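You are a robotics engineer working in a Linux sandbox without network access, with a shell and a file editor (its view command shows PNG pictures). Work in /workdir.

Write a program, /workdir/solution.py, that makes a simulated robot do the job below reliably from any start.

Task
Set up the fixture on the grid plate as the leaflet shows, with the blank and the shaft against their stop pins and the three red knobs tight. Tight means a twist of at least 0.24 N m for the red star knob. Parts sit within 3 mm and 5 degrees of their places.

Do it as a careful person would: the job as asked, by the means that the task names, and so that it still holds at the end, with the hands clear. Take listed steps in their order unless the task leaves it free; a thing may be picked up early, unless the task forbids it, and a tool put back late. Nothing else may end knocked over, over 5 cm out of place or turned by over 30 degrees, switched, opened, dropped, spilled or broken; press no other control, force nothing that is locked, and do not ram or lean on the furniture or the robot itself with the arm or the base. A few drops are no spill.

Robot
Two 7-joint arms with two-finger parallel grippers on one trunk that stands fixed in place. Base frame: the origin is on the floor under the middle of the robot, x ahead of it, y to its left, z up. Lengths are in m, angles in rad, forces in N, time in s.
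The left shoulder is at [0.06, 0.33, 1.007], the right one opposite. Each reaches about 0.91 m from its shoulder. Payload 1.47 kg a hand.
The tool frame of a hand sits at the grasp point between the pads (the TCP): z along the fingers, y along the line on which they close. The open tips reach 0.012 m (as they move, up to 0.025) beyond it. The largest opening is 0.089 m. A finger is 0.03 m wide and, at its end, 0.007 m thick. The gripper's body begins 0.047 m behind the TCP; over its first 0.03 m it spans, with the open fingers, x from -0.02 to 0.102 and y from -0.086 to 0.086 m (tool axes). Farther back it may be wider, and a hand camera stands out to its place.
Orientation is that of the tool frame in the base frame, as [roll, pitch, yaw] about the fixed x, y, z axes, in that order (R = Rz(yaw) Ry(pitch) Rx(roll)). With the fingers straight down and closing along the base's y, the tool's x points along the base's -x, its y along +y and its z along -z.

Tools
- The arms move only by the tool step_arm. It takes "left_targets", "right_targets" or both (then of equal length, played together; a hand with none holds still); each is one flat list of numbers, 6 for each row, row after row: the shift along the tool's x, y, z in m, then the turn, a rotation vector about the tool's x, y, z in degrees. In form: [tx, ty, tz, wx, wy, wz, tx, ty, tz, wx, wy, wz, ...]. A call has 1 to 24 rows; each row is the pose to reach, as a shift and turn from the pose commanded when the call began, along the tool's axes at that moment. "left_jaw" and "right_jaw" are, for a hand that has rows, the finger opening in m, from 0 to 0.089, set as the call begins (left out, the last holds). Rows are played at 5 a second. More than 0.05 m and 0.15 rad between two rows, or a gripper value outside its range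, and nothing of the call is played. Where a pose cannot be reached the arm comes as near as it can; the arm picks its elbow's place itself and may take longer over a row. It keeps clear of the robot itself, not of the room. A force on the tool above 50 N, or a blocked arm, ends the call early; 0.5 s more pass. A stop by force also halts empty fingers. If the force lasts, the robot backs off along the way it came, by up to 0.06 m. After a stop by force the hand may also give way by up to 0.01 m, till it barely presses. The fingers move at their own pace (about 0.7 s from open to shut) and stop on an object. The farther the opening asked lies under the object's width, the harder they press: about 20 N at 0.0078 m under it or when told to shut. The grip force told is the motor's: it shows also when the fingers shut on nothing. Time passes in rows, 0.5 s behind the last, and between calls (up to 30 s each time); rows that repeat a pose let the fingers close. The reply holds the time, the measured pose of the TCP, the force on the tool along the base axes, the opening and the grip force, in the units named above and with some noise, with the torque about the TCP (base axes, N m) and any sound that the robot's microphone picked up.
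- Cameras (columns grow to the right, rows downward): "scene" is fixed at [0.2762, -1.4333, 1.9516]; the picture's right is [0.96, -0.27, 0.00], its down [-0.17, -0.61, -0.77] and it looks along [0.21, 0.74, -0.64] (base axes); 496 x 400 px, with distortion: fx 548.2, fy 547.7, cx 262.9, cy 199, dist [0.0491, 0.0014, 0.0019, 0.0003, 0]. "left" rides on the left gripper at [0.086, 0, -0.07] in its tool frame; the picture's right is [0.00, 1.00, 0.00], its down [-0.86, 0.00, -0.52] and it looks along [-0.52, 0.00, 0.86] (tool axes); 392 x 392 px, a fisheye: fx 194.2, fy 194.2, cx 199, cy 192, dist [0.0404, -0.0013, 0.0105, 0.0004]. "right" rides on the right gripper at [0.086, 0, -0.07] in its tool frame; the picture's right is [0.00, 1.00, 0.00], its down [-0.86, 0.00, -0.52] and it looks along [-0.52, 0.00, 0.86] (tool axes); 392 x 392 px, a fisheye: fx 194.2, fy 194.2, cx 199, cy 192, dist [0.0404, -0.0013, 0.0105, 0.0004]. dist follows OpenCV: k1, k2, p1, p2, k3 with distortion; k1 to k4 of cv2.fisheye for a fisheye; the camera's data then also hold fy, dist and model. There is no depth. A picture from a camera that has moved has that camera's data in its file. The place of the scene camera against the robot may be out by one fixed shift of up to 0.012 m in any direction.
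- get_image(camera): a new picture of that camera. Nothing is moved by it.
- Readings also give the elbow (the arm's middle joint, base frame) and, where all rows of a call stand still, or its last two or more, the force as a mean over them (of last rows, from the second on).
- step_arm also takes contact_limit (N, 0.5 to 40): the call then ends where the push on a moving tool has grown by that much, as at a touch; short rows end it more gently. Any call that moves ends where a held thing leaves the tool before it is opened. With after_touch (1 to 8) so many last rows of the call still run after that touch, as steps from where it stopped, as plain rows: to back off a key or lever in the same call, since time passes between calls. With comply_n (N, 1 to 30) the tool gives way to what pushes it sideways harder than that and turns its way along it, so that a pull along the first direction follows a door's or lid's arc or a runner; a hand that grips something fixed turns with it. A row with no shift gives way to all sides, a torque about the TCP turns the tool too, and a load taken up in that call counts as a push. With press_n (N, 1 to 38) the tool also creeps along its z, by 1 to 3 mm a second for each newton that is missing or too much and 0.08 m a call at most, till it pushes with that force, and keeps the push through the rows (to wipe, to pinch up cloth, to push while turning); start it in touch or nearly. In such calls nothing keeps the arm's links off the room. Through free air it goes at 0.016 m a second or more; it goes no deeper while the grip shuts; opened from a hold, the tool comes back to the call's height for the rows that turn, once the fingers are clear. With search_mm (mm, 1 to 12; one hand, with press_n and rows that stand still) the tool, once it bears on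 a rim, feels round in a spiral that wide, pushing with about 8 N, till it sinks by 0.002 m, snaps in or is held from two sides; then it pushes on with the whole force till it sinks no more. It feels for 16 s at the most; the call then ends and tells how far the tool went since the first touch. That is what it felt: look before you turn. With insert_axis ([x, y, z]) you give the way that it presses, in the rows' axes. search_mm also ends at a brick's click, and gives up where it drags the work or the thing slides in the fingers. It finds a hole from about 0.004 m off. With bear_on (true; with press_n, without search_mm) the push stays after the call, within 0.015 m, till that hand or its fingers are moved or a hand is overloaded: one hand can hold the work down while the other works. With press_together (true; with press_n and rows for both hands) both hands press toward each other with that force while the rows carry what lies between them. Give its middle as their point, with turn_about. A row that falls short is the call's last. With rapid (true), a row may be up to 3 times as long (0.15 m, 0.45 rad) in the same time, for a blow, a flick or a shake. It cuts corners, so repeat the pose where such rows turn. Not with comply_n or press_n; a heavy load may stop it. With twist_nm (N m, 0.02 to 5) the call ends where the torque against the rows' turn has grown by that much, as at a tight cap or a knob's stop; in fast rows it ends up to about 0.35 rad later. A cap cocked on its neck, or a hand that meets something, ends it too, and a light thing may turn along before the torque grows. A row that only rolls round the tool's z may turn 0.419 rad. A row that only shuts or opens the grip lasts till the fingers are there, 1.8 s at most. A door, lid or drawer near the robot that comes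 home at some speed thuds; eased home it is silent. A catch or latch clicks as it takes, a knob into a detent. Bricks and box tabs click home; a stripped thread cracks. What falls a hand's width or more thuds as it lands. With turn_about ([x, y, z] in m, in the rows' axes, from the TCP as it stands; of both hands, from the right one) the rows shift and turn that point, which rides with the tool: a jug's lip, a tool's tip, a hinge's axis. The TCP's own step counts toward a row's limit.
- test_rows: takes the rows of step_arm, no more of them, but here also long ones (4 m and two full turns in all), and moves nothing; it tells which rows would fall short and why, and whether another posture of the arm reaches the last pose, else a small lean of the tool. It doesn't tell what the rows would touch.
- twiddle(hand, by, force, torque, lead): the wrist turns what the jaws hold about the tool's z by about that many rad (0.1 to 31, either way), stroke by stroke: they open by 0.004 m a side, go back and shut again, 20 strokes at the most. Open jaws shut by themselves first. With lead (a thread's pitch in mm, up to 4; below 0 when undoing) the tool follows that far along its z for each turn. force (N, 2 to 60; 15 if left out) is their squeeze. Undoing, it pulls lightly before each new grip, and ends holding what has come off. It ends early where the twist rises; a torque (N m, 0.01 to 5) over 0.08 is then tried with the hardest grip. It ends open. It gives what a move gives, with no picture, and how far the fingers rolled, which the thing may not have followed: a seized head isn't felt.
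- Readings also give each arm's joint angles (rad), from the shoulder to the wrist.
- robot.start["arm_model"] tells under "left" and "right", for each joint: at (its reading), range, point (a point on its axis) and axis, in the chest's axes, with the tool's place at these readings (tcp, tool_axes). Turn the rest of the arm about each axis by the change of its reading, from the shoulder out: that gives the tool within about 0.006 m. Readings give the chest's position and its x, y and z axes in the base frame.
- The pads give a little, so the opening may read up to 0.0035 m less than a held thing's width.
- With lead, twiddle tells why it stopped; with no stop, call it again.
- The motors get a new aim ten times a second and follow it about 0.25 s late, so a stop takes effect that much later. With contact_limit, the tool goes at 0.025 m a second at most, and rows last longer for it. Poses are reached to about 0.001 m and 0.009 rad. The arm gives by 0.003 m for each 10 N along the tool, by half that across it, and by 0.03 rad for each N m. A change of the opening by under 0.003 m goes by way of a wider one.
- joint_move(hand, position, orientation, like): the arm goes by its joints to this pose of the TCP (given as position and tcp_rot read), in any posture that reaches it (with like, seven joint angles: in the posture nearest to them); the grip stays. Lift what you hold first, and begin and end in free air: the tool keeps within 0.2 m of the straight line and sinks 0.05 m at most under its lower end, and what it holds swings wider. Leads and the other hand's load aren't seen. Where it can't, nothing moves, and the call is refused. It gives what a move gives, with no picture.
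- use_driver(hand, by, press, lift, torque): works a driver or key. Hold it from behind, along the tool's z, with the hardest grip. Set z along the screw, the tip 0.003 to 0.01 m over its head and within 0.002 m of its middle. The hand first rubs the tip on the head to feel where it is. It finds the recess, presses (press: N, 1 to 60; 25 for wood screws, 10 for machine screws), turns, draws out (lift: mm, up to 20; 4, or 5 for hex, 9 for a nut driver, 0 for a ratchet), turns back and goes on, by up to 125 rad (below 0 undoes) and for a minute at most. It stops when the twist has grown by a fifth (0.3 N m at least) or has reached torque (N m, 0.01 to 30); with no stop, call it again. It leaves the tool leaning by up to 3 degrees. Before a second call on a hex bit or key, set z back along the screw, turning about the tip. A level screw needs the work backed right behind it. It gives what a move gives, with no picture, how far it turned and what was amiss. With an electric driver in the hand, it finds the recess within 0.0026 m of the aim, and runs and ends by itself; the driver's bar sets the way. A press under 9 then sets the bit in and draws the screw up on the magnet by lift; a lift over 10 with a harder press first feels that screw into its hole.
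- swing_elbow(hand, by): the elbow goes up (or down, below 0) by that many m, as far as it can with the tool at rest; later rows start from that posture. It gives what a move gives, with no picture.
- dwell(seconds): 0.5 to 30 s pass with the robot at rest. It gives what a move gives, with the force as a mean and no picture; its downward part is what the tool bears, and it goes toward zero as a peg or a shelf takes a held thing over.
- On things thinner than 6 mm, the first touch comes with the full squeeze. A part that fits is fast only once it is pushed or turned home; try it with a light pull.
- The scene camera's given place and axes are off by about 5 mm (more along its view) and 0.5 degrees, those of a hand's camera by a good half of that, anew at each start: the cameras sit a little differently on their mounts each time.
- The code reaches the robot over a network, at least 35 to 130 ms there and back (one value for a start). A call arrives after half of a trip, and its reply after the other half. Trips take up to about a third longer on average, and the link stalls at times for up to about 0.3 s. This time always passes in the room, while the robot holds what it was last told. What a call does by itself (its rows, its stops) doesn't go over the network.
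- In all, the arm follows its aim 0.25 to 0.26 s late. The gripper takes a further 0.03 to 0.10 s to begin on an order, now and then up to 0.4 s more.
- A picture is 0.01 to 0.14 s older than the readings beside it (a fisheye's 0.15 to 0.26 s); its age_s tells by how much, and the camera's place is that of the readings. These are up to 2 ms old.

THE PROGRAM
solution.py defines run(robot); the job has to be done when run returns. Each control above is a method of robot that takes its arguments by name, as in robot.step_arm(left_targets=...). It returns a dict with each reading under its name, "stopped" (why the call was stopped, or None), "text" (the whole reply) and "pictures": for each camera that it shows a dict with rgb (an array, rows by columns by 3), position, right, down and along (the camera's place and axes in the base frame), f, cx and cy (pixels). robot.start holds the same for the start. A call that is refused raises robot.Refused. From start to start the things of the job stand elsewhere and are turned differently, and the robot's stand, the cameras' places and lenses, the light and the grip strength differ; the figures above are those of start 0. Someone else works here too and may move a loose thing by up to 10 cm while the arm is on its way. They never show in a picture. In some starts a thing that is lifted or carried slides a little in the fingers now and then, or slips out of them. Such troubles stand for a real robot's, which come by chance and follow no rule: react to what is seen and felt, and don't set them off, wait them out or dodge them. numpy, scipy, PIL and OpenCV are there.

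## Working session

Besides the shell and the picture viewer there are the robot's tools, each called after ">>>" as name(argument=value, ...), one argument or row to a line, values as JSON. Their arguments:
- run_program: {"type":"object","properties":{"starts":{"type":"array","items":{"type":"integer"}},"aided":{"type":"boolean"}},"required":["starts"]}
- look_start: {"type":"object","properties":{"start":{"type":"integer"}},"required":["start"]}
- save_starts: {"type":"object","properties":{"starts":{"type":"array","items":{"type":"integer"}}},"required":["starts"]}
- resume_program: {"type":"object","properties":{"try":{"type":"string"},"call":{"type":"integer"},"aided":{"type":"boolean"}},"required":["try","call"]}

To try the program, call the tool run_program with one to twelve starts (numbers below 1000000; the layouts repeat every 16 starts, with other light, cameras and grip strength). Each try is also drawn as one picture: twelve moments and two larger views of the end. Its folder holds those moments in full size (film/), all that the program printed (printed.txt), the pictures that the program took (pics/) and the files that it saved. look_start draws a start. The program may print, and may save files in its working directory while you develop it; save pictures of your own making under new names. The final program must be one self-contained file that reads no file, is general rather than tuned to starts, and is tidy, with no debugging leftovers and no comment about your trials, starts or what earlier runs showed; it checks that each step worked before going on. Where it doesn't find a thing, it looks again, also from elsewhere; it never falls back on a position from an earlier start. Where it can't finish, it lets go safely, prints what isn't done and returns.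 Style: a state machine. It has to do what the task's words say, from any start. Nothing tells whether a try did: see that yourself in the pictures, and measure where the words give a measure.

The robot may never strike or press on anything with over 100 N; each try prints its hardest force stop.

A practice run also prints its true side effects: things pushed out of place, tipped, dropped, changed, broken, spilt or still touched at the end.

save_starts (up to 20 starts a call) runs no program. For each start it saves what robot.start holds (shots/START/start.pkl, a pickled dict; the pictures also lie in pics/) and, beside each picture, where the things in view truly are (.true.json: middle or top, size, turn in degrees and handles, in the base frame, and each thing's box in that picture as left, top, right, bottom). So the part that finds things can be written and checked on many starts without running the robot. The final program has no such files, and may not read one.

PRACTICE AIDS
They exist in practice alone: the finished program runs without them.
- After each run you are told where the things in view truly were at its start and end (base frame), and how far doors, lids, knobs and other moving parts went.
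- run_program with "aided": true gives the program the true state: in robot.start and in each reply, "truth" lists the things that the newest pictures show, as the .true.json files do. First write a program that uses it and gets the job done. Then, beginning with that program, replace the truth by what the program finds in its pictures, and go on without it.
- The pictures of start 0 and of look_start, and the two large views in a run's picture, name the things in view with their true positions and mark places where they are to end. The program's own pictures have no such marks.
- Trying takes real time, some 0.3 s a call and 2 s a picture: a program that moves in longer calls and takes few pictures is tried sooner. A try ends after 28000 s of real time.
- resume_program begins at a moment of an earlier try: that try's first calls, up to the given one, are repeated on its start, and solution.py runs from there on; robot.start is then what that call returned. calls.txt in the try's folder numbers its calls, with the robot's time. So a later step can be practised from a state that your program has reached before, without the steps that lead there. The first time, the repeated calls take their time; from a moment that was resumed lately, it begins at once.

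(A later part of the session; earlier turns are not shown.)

View /workdir/v/a.png

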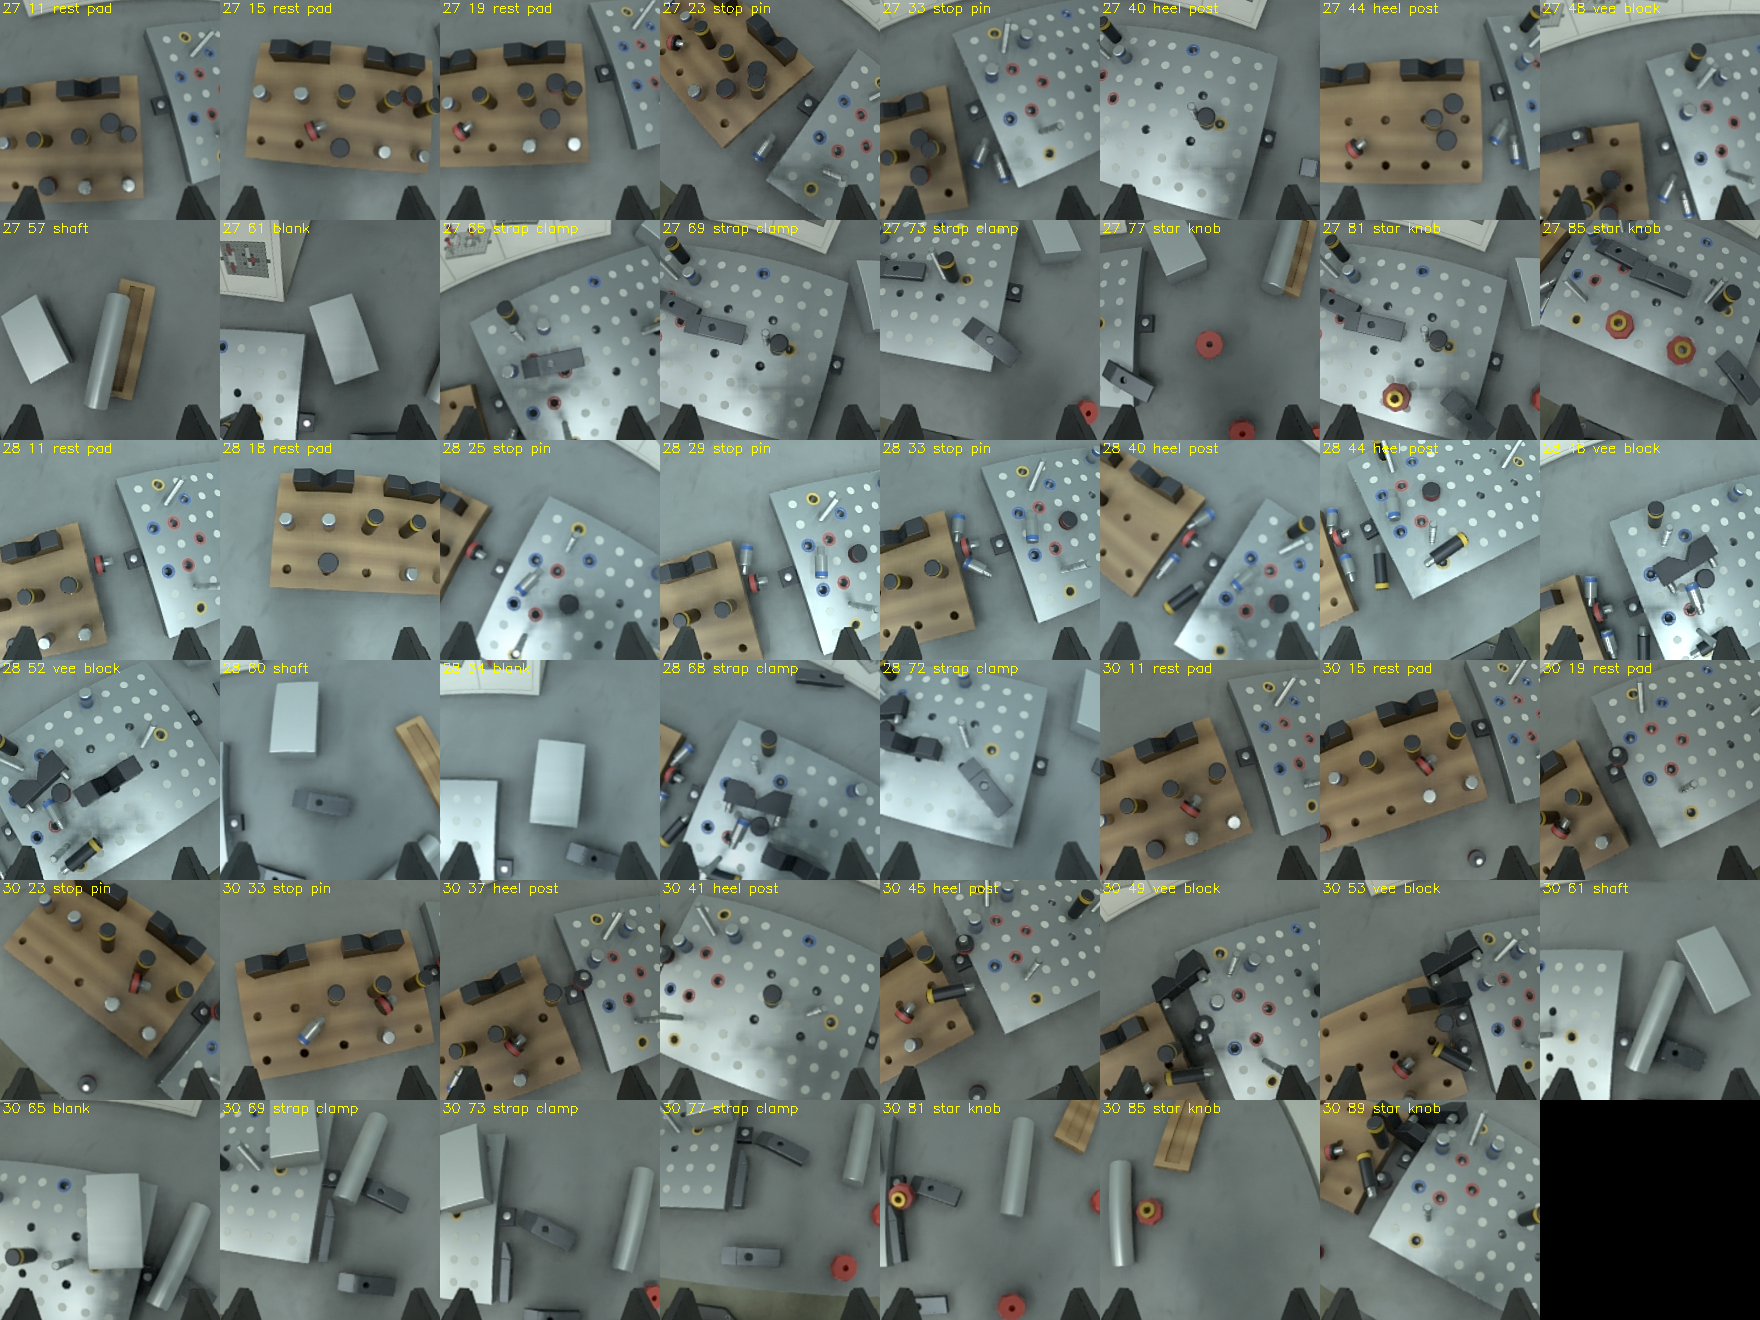

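```bash
cd /workdir && ls && wc -l src/*.py
```

```text
base.py
build.py
cal005.pkl
dev.py
e0.py
e1.py
e2.py
e3.py
e5.py
e6.py
e7.py
kin.py
lg
pics
r0.py
r1.py
runs
sheet.py
shots
solution.py
src
start0
t1.py
t10.py
t11.py
t12.py
t13.py
t14.py
t15.py
t2.py
t3.py
t4.py
t5.py
t6.py
t7.py
t8.py
t9.py
tools.py
v
   81 src/a_head.py
  136 src/b_view.py
   73 src/c_plate.py
  241 src/d_parts.py
  149 src/e_arm.py
  170 src/f_plan.py
  344 src/g_job.py
   32 src/x_debug.py
 1226 total
```

```bash
cd /workdir && cat src/a_head.py src/b_view.py src/c_plate.py
```

```text
import functools
import itertools

import cv2
import numpy as np
from scipy.optimize import least_squares
from scipy.spatial.distance import cdist
from scipy.spatial.transform import Rotation

UP = np.array([0.0, 0.0, 1.0])
FLIP = np.diag([1.0, -1.0, -1.0])

# The leaflet's plan. Holes are (row, column) from the plate's middle: rows count away from
# the robot, columns to its left.
PITCH = 0.030
PAD_HOLES = [(1, 3), (0, 2), (-1, 3)]
PIN_HOLES = [(3, -1), (2, 2), (1, 4), (-1, 4)]
POST_HOLES = [(3, 3), (0, -3), (-3, 3)]
VEE_HOLES = [(1, 0), (1, -2), (-1, 0), (-1, -2)]
STUDS = [(2, 3), (0, -2), (-2, 3)]
RINGS = {'red': PAD_HOLES, 'blue': PIN_HOLES, 'yellow': POST_HOLES}
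PLUGS = [(i, j) for i in range(-3, 4) for j in range(-4, 5)
         if (i, j) not in PAD_HOLES + PIN_HOLES + POST_HOLES + VEE_HOLES + STUDS]


def unit(v):
    v = np.asarray(v, float)
    return v / np.maximum(np.linalg.norm(v, axis=-1, keepdims=True), 1e-12)


def turn(rotvec):
    return Rotation.from_rotvec(rotvec).as_matrix()


def yawed(degrees):
    return turn(np.radians(degrees) * UP)


def wrap(degrees, period=360.0):
    return (degrees + period / 2) % period - period / 2


class Pose:
    """A rigid frame: origin p and axes R (as columns)."""

    def __init__(self, p=(0, 0, 0), R=None):
        self.p = np.array(p, float)
        self.R = np.eye(3) if R is None else np.array(R, float)

    def __mul__(self, other):
        return Pose(self.p + self.R @ other.p, self.R @ other.R)

    def __call__(self, points):
        return np.asarray(points, float) @ self.R.T + self.p

    def inv(self):
        return Pose(-self.R.T @ self.p, self.R.T)

    def shifted(self, by):
        return Pose(self.p + by, self.R)

    def turned(self, rotvec, about=None):
        R = turn(rotvec)
        about = self.p if about is None else about
        return Pose(about + R @ (self.p - about), R @ self.R)

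    @property
    def yaw(self):
        return np.degrees(np.arctan2(self.R[1, 0], self.R[0, 0]))

    @property
    def tilt(self):
        return np.degrees(np.arccos(np.clip(self.R[2, 2], -1, 1)))


def flat(x, y, z, yaw=0.0):
    return Pose((x, y, z), yawed(yaw))


def hole(ij, z=0.0):
    return np.array([ij[0] * PITCH, ij[1] * PITCH, z])


# ---------------------------------------------------------------- pictures

def tip_depth(opening):
    """How far the fingertips stand beyond the TCP: they swing on links as they close."""
    sine = (0.03547 - (0.089 - opening) / 2) / 0.055
    return 0.055 * np.sqrt(1 - sine ** 2) - 0.030


def box_corners(low, high):
    return np.array([[x, y, z] for x in (low[0], high[0]) for y in (low[1], high[1])
                     for z in (low[2], high[2])])


def sample(image, uv):
    """Bilinear samples of an image at pixel positions of any shape."""
    shape = uv.shape[:-1]
    uv = uv.reshape(-1, 2).astype(np.float32)
    count = len(uv)
    uv = np.pad(uv, ((0, -count % 512 or 512 * (count == 0)), (0, 0))).reshape(-1, 512, 2)
    out = cv2.remap(image, uv[..., 0], uv[..., 1], cv2.INTER_LINEAR, borderMode=cv2.BORDER_REPLICATE)
    return out.reshape(-1, *image.shape[2:])[:count].reshape(*shape, *image.shape[2:])


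def camera_pose(picture):
    axes = np.column_stack([picture['right'], picture['down'], picture['along']])
    return Pose(picture['position'], Rotation.from_matrix(axes).as_matrix())


class View:
    """A picture with its lens and place. For a hand camera it knows what the gripper hides."""

    def __init__(self, picture, tool=None, mount=None, opening=0.089):
        self.focal = np.array([picture['f'], picture.get('fy', picture['f'])])
        self.centre = np.array([picture['cx'], picture['cy']])
        self.dist = np.array(picture['dist'], float)
        self.fisheye = picture['model'] == 'fisheye'
        self.tool, self.opening = tool, opening
        self.camera = camera_pose(picture) if tool is None else tool * mount
        rgb = picture['rgb'].astype(np.float32)
        self.clear = self._clear_mask(rgb.shape[:2])
        self.rgb = self._balanced(rgb)
        self.soft = cv2.GaussianBlur(np.sqrt(self.rgb + 0.05), (0, 0), 0.6)

    def _clear_mask(self, shape):
        mask = np.zeros(shape, np.uint8)
        mask[2:-2, 2:-2] = 1
        if self.tool is None:
            return mask
        v, u = np.indices(shape)
        mask[np.hypot(u - self.centre[0], v - self.centre[1]) > 1.10 * self.focal[0]] = 0
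        mask[int(self.centre[1] + 0.60 * self.focal[1]):] = 0
        half, tip = self.opening / 2, tip_depth(self.opening)
        for side in (-1, 1):
            for low, high in (((-0.016, half - 0.0005, tip - 0.040), (0.016, half + 0.010, tip + 0.001)),
                              ((-0.018, half, -0.060), (0.018, half + 0.024, tip - 0.036)),
                              ((-0.018, half, -0.060), (0.018, 0.090, tip - 0.050))):
                corners = box_corners(low, high) * [1, side, 1]
                hull = cv2.convexHull(np.round(self.project(self.tool(corners))).astype(np.int32))
                cv2.fillConvexPoly(mask, hull, 0)
        return cv2.erode(mask, np.ones((3, 3), np.uint8))

    def _balanced(self, rgb):
        """The picture scaled so that its commonest colour, the grey of the bench, is (1, 1, 1)."""
        pixels = rgb[self.clear > 0][::3] + 2.0
        tint = np.log(pixels[:, [0, 2]] / pixels[:, [1]])
        counts, a, b = np.histogram2d(*tint.T, bins=60, range=[(-0.7, 0.5), (-0.5, 0.7)])
        i, j = np.unravel_index(cv2.GaussianBlur(counts, (0, 0), 1.5).argmax(), counts.shape)
        grey = np.linalg.norm(tint - [a[i] + 0.01, b[j] + 0.01], axis=1) < 0.08
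        return ((rgb + 2.0) / np.median(pixels[grey], axis=0)).astype(np.float32)

    def project(self, points, camera=None):
        camera = camera or self.camera
        x, y, z = np.moveaxis((np.asarray(points) - camera.p) @ camera.R, -1, 0)
        k = self.dist
        if self.fisheye:
            r = np.maximum(np.hypot(x, y), 1e-9)
            theta = np.arctan2(r, z)
            t2 = np.minimum(theta, 1.6) ** 2
            scale = theta * (1 + t2 * (k[0] + t2 * (k[1] + t2 * (k[2] + t2 * k[3])))) / r
        else:
            z = np.maximum(z, 1e-3)
            r2 = (x * x + y * y) / (z * z)
            scale = (1 + r2 * (k[0] + r2 * k[1])) / z
        return np.stack([x * scale, y * scale], -1) * self.focal + self.centre

    def sees(self, uv):
        pixel = np.clip(np.round(uv).astype(int), 0, np.array(self.clear.shape[::-1]) - 1)
        return self.clear[pixel[..., 1], pixel[..., 0]] > 0

    def from_above(self, x, y, z):
        """The picture laid onto the level z over the grid x, y; and where that is in view."""
        grid = np.stack([*np.meshgrid(x, y, indexing='ij'), np.full((len(x), len(y)), z)], -1)
        uv = self.project(grid)
        return sample(self.rgb, uv), self.sees(uv)


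def colourfulness(rgb, colour):
    """How strongly balanced pixels show a colour: 0 for grey, about 1 for the pure paint."""
    r, g, b = np.moveaxis(np.log(rgb + 0.12), -1, 0)
    strength = {'red': (r - np.maximum(g, b)) - np.maximum(g - b - 0.1, 0),
                'blue': b - np.maximum(r, g),
                'yellow': np.minimum(r, g) - b - np.maximum(r - g - 0.15, 0),
                'wood': np.minimum(r - g, g - b + 0.05) * 2.5}[colour]
    return np.clip(strength / 0.45, 0, 1)


def circle(centre, radius, count):
    """Points and tangents of a level circle."""
    angle = (np.arange(count) + 0.5) * 2 * np.pi / count
    radial = np.column_stack([np.cos(angle), np.sin(angle), 0 * angle])
    return np.asarray(centre) + radius * radial, np.cross(UP, radial)


def find_edges(view, points, tangents, reach):
    """For points on a model's outline: the picture's edge within `reach` pixels across it.

    Returns the edge's pixel, the direction across it, and a weight (0 where there is none).
    """
    uv = view.project(points)
    along = unit(view.project(points + 2e-4 * tangents) - uv)
    across = along[:, ::-1] * [1, -1]
    steps = np.arange(-reach - 1.0, reach + 1.01, 0.5)
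    spots = uv[:, None] + steps[:, None] * across[:, None]
    profile = sum(sample(view.soft, spots + s * along[:, None]) for s in (-0.8, 0, 0.8)) / 3
    slope = np.sqrt(np.mean((profile[:, 2:] - profile[:, :-2]) ** 2, -1))
    steps = steps[1:-1]
    peak = (slope[:, 1:-1] >= slope[:, :-2]) & (slope[:, 1:-1] > slope[:, 2:])
    merit = peak * np.sqrt(slope[:, 1:-1]) * np.exp(-0.5 * (steps[1:-1] / reach) ** 2)
    best, rows = merit.argmax(1) + 1, np.arange(len(uv))
    before, here, after = (slope[rows, best + k] for k in (-1, 0, 1))
    offset = steps[best] + 0.25 * np.clip((after - before) / np.maximum(2 * here - before - after, 1e-6), -1, 1)
    found = uv + offset[:, None] * across
    weight = np.clip((here - 0.012) / 0.03, 0, 1) * peak.any(1) * view.sees(uv) * view.sees(found)
    return found, across, weight


# ---------------------------------------------------------------- the plate and the cameras

BENCH_GUESS = 0.74
PLATE_THICKNESS = 0.022
PLATE_HALF = np.array([0.114, 0.144])
PLUG_RADIUS, RING_RADIUS = 0.0055, 0.009


def spot_plate(view):
    """The plate's rough pose from the pattern of its coloured rings, or None."""
    cell, level = 0.002, BENCH_GUESS + PLATE_THICKNESS
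    x, y = np.arange(0.35, 1.1, cell), np.arange(-0.6, 0.6, cell)
    rgb, seen = view.from_above(x, y, level)
    evidence = {}
    for colour in RINGS:
        paint = colourfulness(rgb, colour) * seen
        spots = cv2.GaussianBlur(paint, (0, 0), 2.5) - 1.5 * cv2.GaussianBlur(paint, (0, 0), 8)
        evidence[colour] = np.clip(spots, 0, 0.12) / 0.12
    best = (0.0, None)
    for yaw in np.arange(-30, 30.1, 2.0):
        score = 0
        for colour, holes in RINGS.items():
            for ij in holes:
                dx, dy, _ = yawed(yaw) @ hole(ij) / cell
                score = score + cv2.warpAffine(evidence[colour], np.float32([[1, 0, -dy], [0, 1, -dx]]), (len(y), len(x)))
        score = cv2.GaussianBlur(score, (0, 0), 1)
        i, j = np.unravel_index(score.argmax(), score.shape)
        if score[i, j] > best[0]:
            best = (score[i, j], flat(x[i], y[j], level, yaw))
    return best[1] if best[0] > 4.0 else None


def plate_marks():
    """Outlines of the plate's rings and plugs, in its own frame."""
    rings = [circle(hole(ij), RING_RADIUS, 24) for holes in RINGS.values() for ij in holes]
    plugs = [circle(hole(ij), PLUG_RADIUS, 12) for ij in PLUGS]
    return (np.vstack(part) for part in zip(*rings, *plugs))


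def calibrate(views, plate, mounts):
    """Fits the plate's pose and the hand cameras' mounts to pictures of the plate.

    views maps each hand to its pictures. Returns the plate, the mounts and the misfit in pixels.
    """
    points, tangents = plate_marks()
    hands = list(views)

    def unpack(x):
        fitted = {h: mounts[h] * Pose(x[4 + 6 * k:7 + 6 * k], turn(x[7 + 6 * k:10 + 6 * k])) for k, h in enumerate(hands)}
        return plate.turned(x[3] * UP).shifted(x[:3]), fitted

    x = np.zeros(4 + 6 * len(hands))
    spread = np.r_[0.02, 0.02, 0.02, 0.1, np.tile([0.003] * 3 + [0.006] * 3, len(hands))]
    for reach in (6, 4, 2.5, 1.5, 1.5):
        pose, fitted = unpack(x)
        matches = []
        for hand in hands:
            for view in views[hand]:
                view.camera = view.tool * fitted[hand]
                found, across, weight = find_edges(view, pose(points), tangents @ pose.R.T, reach)
                keep = weight > 0.2
                matches.append((hand, view, points[keep], found[keep], across[keep], weight[keep]))

        def misfit(x):
            pose, fitted = unpack(x)
            return np.concatenate([w * np.sum((view.project(pose(p), view.tool * fitted[h]) - uv) * n, 1)
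                                   for h, view, p, uv, n, w in matches] + [x / spread])

        result = least_squares(misfit, x, loss='cauchy', f_scale=reach / 3, x_scale=spread)
        x = result.x
    return (*unpack(x), np.median(np.abs(result.fun)))
```

```bash
cd /workdir && cat src/d_parts.py
```

```text
# ---------------------------------------------------------------- the parts

PEG_LENGTH, PEG_RADIUS = 0.012, 0.005
STUD_HEIGHT, STUD_RADIUS = 0.068, 0.004
CLAMP_LEVEL = 0.048
RACK_THICKNESS = 0.020
EDGE_SPACING = 0.002


class Shape:
    """A rigid thing as edges (each between two faces) and round barrels, for finding it in pictures."""

    def __init__(self):
        self.edges = np.zeros((0, 4, 3))
        self.barrels = []

    def _add(self, points, tangents, face_a, face_b):
        rows = np.stack(np.broadcast_arrays(points, tangents, face_a, face_b), 1)
        self.edges = np.vstack([self.edges, rows])
        return self

    def line(self, a, b, face_a, face_b):
        a, b = np.asarray(a, float), np.asarray(b, float)
        count = max(2, int(np.linalg.norm(b - a) / EDGE_SPACING))
        share = (np.arange(count)[:, None] + 0.5) / count
        return self._add(a + share * (b - a), unit(b - a), unit(face_a), unit(face_b))

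    def prism(self, profile, half, axes):
        """A counter-clockwise profile in the first two of the axes, drawn out along the third."""
        axes = np.array(axes, float)
        corners = np.array(profile) @ axes[:2]
        sides = [np.array([q[1] - p[1], p[0] - q[0]]) @ axes[:2] for p, q in zip(profile, profile[1:] + profile[:1])]
        for k, corner in enumerate(corners):
            self.line(corner - half * axes[2], corner + half * axes[2], sides[k - 1], sides[k])
            for end in (axes[2], -axes[2]):
                self.line(corner + half * end, corners[(k + 1) % len(corners)] + half * end, sides[k], end)
        return self

    def box(self, half_x, half_y, height):
        return self.prism([(-half_x, 0), (half_x, 0), (half_x, height), (-half_x, height)], half_y, np.eye(3)[[0, 2, 1]])

    def ring(self, frame, radius, z, cap=0, bore=False):
        """A circle round the frame's z: the rim of a cap (+1 top, -1 bottom), a bore, or a painted line."""
        points, tangents = circle((0, 0, z), radius, max(16, int(2 * np.pi * radius / EDGE_SPACING)))
        outward = np.cross(tangents, UP) @ frame.R.T
        face = cap * frame.R[:, 2] if cap else outward
        return self._add(frame(points), tangents @ frame.R.T, face if bore else outward, face)

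    def cylinder(self, radius, low, high, frame=Pose(), top=True):
        self.barrels.append((frame, radius, low, high))
        self.ring(frame, radius, low, cap=-1)
        return self.ring(frame, radius, high, cap=1) if top else self

    def outline(self, pose, eye):
        """Points and tangents (base frame) of the edges that face the eye."""
        eye = pose.inv()(eye)
        sight = unit(eye - self.edges[:, 0])
        facing = np.maximum(np.sum(sight * self.edges[:, 2], 1), np.sum(sight * self.edges[:, 3], 1)) > 0.05
        points, tangents = [self.edges[facing, 0]], [self.edges[facing, 1]]
        for frame, radius, low, high in self.barrels:
            x, y, _ = frame.inv()(eye)
            if np.hypot(x, y) > 1.5 * radius:
                z = np.arange(low + EDGE_SPACING / 2, high, EDGE_SPACING)
                for angle in np.arctan2(y, x) + np.array([-1, 1]) * np.arccos(radius / np.hypot(x, y)):
                    points.append(frame(np.outer(z, UP) + radius * np.array([np.cos(angle), np.sin(angle), 0])))
                    tangents.append(np.tile(frame.R[:, 2], (len(z), 1)))
        return pose(np.vstack(points)), np.vstack(tangents) @ pose.R.T


class Kind:
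    """A kind of part. Its origin is in the middle of the face it stands on (the shaft's is on its axis).

    low and high bound its body; period is the turn about z after which it looks the same (0: any).
    """

    def __init__(self, name, shape, low, high, period, colour=None, band=None, pegs=()):
        self.name, self.shape, self.period, self.colour, self.band = name, shape, period, colour, band
        self.low, self.high = np.array(low), np.array(high)
        self.pegs = [np.array(p, float) for p in pegs]
        for peg in self.pegs:
            shape.cylinder(PEG_RADIUS, -PEG_LENGTH, 0, Pose(peg), top=False)


def banded(name, radius, height, colour, band):
    shape = Shape().cylinder(radius, 0, height - 0.0015, top=False)
    shape.ring(Pose(), radius - 0.0003, height - 0.0015, cap=1)
    for z in band:
        shape.ring(Pose(), radius, z)
    return Kind(name, shape, (-radius, -radius, 0), (radius, radius, height), 0, colour, band, [(0, 0, 0)])


PAD = banded('rest pad', 0.012, 0.012, 'red', (0.003, 0.009))
PIN = banded('stop pin', 0.008, 0.028, 'blue', (0.0208, 0.025))
POST = banded('heel post', 0.009, 0.048, 'yellow', (0.036, 0.043))
VEE = Kind('vee block',
           Shape().prism([(-0.038, 0), (0.038, 0), (0.038, 0.0275), (0.016, 0.0275), (0, 0.012), (-0.016, 0.0275),
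                          (-0.038, 0.0275)], 0.010, np.eye(3)[[1, 2, 0]]),
           (-0.010, -0.038, 0), (0.010, 0.038, 0.028), 180, pegs=[(0, -PITCH, 0), (0, PITCH, 0)])
BLANK = Kind('blank', Shape().box(0.050, 0.028, 0.036), (-0.050, -0.028, 0), (0.050, 0.028, 0.036), 180)
SHAFT = Kind('shaft', Shape().cylinder(0.015, -0.070, 0.070, Pose(R=turn([0, np.pi / 2, 0]))),
             (-0.070, -0.015, -0.015), (0.070, 0.015, 0.015), 180)
STRAP = Kind('strap clamp',
             Shape().prism([(-0.040, 0), (0.036, 0), (0.036, 0.005), (0.016, 0.012), (-0.040, 0.012)], 0.012,
                           np.eye(3)[[0, 2, 1]]).ring(Pose(), 0.004, 0.012, cap=1, bore=True)
             .ring(Pose(), 0.004, 0, cap=-1, bore=True),
             (-0.040, -0.012, 0), (0.036, 0.012, 0.012), 360)
KNOB = Kind('star knob',
            Shape().cylinder(0.0172, 0.008, 0.021).ring(Pose(), 0.004, 0.022, cap=1, bore=True)
            .ring(Pose(), 0.004, 0, cap=-1, bore=True),
            (-0.018, -0.018, 0), (0.018, 0.018, 0.022), 0, 'red')
RACK = Kind('rack', Shape().box(0.082, 0.1237, RACK_THICKNESS), (-0.082, -0.124, 0), (0.082, 0.124, RACK_THICKNESS), 180, 'wood')
CRADLE = Kind('cradle', Shape().box(0.080, 0.025, 0.012), (-0.080, -0.025, 0), (0.080, 0.025, 0.012), 180, 'wood')
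STUD = Kind('stud', Shape().cylinder(STUD_RADIUS, 0, STUD_HEIGHT), (-STUD_RADIUS, -STUD_RADIUS, 0),
            (STUD_RADIUS, STUD_RADIUS, STUD_HEIGHT), 0)
PLATE = Kind('plate', Shape().box(*PLATE_HALF, PLATE_THICKNESS), (*-PLATE_HALF, 0), (*PLATE_HALF, PLATE_THICKNESS), 180)
PLATE_CLAMP = Kind('plate clamp', Shape(), (-0.014, -0.014, 0), (0.014, 0.014, 0.030), 180)
BENCH = Kind('bench', Shape(), (-1, -1, -0.02), (1, 1, 0), 180)
RACK_SLOTS = ([(PAD, (-0.0582, y)) for y in (0.102, 0.051, 0.0)] + [(PIN, (-0.0582, y)) for y in (-0.051, -0.102)]
              + [(PIN, (0.0, y)) for y in (0.102, 0.051)] + [(POST, (0.0, y)) for y in (0.0, -0.051, -0.102)]
              + [(VEE, (0.0595, y)) for y in (0.060, -0.060)])

SLIDE = np.eye(6)[[0, 1]]
SLIDE_AND_TURN = np.eye(6)[[0, 1, 5]]


def distinct(view, points, tangents):
    """Which outline points a picture can tell apart: of edges that run together in it, the nearest."""
    uv = view.project(points)
    along = unit(view.project(points + 2e-4 * tangents) - uv)
    depth = np.linalg.norm(points - view.camera.p, axis=1)
    together = (cdist(uv, uv) < 2.8) & (np.abs(along @ along.T) > 0.8)
    return ~np.any(together & (depth[:, None] - depth > 0.0025), 1)


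def fit(kind, pose, views, freedoms=SLIDE_AND_TURN, reaches=(4, 2.5, 1.5, 1.5), floor=None, hidden=None):
    """Moves the pose along the freedoms (rows: shift, turn) till its outline lies on the pictures' edges.

    Edges under the level `floor`, or that `hidden` says cannot be seen, are left out.
    Returns the pose and the share of its outline that the pictures bear out.
    """
    support = 0.0
    for reach in reaches:
        slopes, offsets, weights, shown = [], [], [], 0
        for view in views:
            points, tangents = kind.shape.outline(pose, view.camera.p)
            keep = view.sees(view.project(points))
            if floor is not None:
                keep &= points[:, 2] > floor + 0.001
            if hidden is not None:
                keep &= ~hidden(points, view.camera.p)
            points, tangents = points[keep], tangents[keep]
            if not len(points):
                continue
            keep = distinct(view, points, tangents)
            points, tangents = points[keep], tangents[keep]
            found, across, weight = find_edges(view, points, tangents, reach)
            uv = view.project(points)
            moved = [points + 1e-4 * (f[:3] + np.cross(f[3:], points - pose.p)) for f in freedoms]
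            slopes.append(np.column_stack([np.sum((view.project(m) - uv) * across, 1) / 1e-4 for m in moved]))
            offsets.append(np.sum((found - uv) * across, 1))
            weights.append(weight)
            shown += len(points)
        if shown < 12:
            return pose, 0.0
        slopes, offsets, weights = np.vstack(slopes), np.concatenate(offsets), np.concatenate(weights)
        stiffness = np.diag([0.3 / 0.003 ** 2 if np.any(f[:3]) else 0.3 / 0.1 ** 2 for f in freedoms])
        step = np.zeros(len(freedoms))
        for _ in range(6):
            w = weights / (1 + ((offsets - slopes @ step) / (reach / 3)) ** 2)
            step = np.linalg.solve((slopes.T * w) @ slopes + stiffness, (slopes.T * w) @ offsets)
        twist = step @ freedoms
        pose = pose.turned(twist[3:]).shifted(twist[:3])
        support = np.sum(weights * (np.abs(offsets - slopes @ step) < 1.0)) / shown
    return pose, support


class EdgeMap:
    """The edges of some pictures laid onto one level, with their direction as a doubled angle."""

    CELL = 0.0015

    def __init__(self, views, level, low, high):
        self.x, self.y = (np.arange(a, b, self.CELL) for a, b in zip(low, high))
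        total, count = 0, 0
        for view in views:
            rgb, seen = view.from_above(self.x, self.y, level)
            soft = cv2.GaussianBlur(np.sqrt(rgb + 0.05), (0, 0), 0.7)
            dx, dy = (cv2.Sobel(soft, cv2.CV_32F, *order) / 8 for order in ((0, 1), (1, 0)))
            xx, xy, yy = (np.mean(a * b, -1) for a, b in ((dx, dx), (dx, dy), (dy, dy)))
            seen = cv2.erode(seen.astype(np.uint8), np.ones((5, 5), np.uint8))
            total = total + np.dstack([xx - yy, 2 * xy]) * (seen / (xx + yy + 0.012 ** 2))[..., None]
            count = count + seen
        self.field = (total / np.maximum(count, 1)[..., None]).astype(np.float32)

    def match(self, points, tangents):
        """For each place of the map, how well an outline (relative to that place) lies on edges."""
        size = int(np.abs(points[:, :2]).max() / self.CELL) + 2
        kernel = np.zeros((2 * size + 1, 2 * size + 1, 2), np.float32)
        i, j = (np.round(points[:, :2] / self.CELL).astype(int) + size).T
        tx, ty = unit(tangents[:, :2]).T
        np.add.at(kernel, (i, j), np.column_stack([ty * ty - tx * tx, -2 * tx * ty]) / len(points))
        return sum(cv2.filter2D(self.field[..., c], -1, kernel[..., c], borderType=cv2.BORDER_CONSTANT) for c in (0, 1))


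def hunt(kind, rest, views, low, high, count=6, period=None):
    """The likeliest poses of a kind within a rectangle, lying as the pose `rest` does but for x, y and yaw."""
    period = kind.period if period is None else period
    points, tangents = kind.shape.outline(rest, rest.p + 5 * UP)
    keep = (np.abs(tangents[:, 2]) < 0.8) & (points[:, 2] > np.median(points[:, 2]) - 0.009)
    points, tangents = points[keep], tangents[keep]
    margin = np.abs(points - rest.p)[:, :2].max()
    edges = EdgeMap(views, np.median(points[:, 2]), np.array(low[:2]) - margin, np.array(high[:2]) + margin)
    yaws = np.arange(0, period, np.clip(np.degrees(0.0035 / margin), 2, 10)) if period else [0.0]
    best, best_yaw = np.full(edges.field.shape[:2], -1.0), np.zeros(edges.field.shape[:2])
    for yaw in yaws:
        R = yawed(yaw)
        score = edges.match((points - rest.p) @ R.T, tangents @ R.T)
        best_yaw[score > best] = yaw
        best = np.maximum(best, score)
    x, y = np.meshgrid(edges.x, edges.y, indexing='ij')
    best[(x < low[0]) | (x > high[0]) | (y < low[1]) | (y > high[1])] = -1
    poses = []
    for _ in range(count):
        at = np.unravel_index(best.argmax(), best.shape)
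        poses.append((Pose((x[at], y[at], rest.p[2]), yawed(best_yaw[at]) @ rest.R), best[at]))
        best[np.hypot(x - x[at], y - y[at]) < 0.012] = -1
    return poses


def find(kind, rest, views, low, high, count=6, period=None):
    """The likeliest poses of a kind within a rectangle, fitted and best first: (merit, pose)."""
    period = kind.period if period is None else period
    found = []
    for pose, score in hunt(kind, rest, views, low, high, count, period):
        guesses = [pose.turned(np.radians(yaw) * UP) for yaw in ((0, -2, 2) if period else (0,))]
        pose, support = max((fit(kind, guess, views, SLIDE_AND_TURN if period else SLIDE) for guess in guesses),
                            key=lambda fitted: fitted[1])
        found.append(((score + support) / 2, pose))
    return sorted(found, key=lambda item: -item[0])
```

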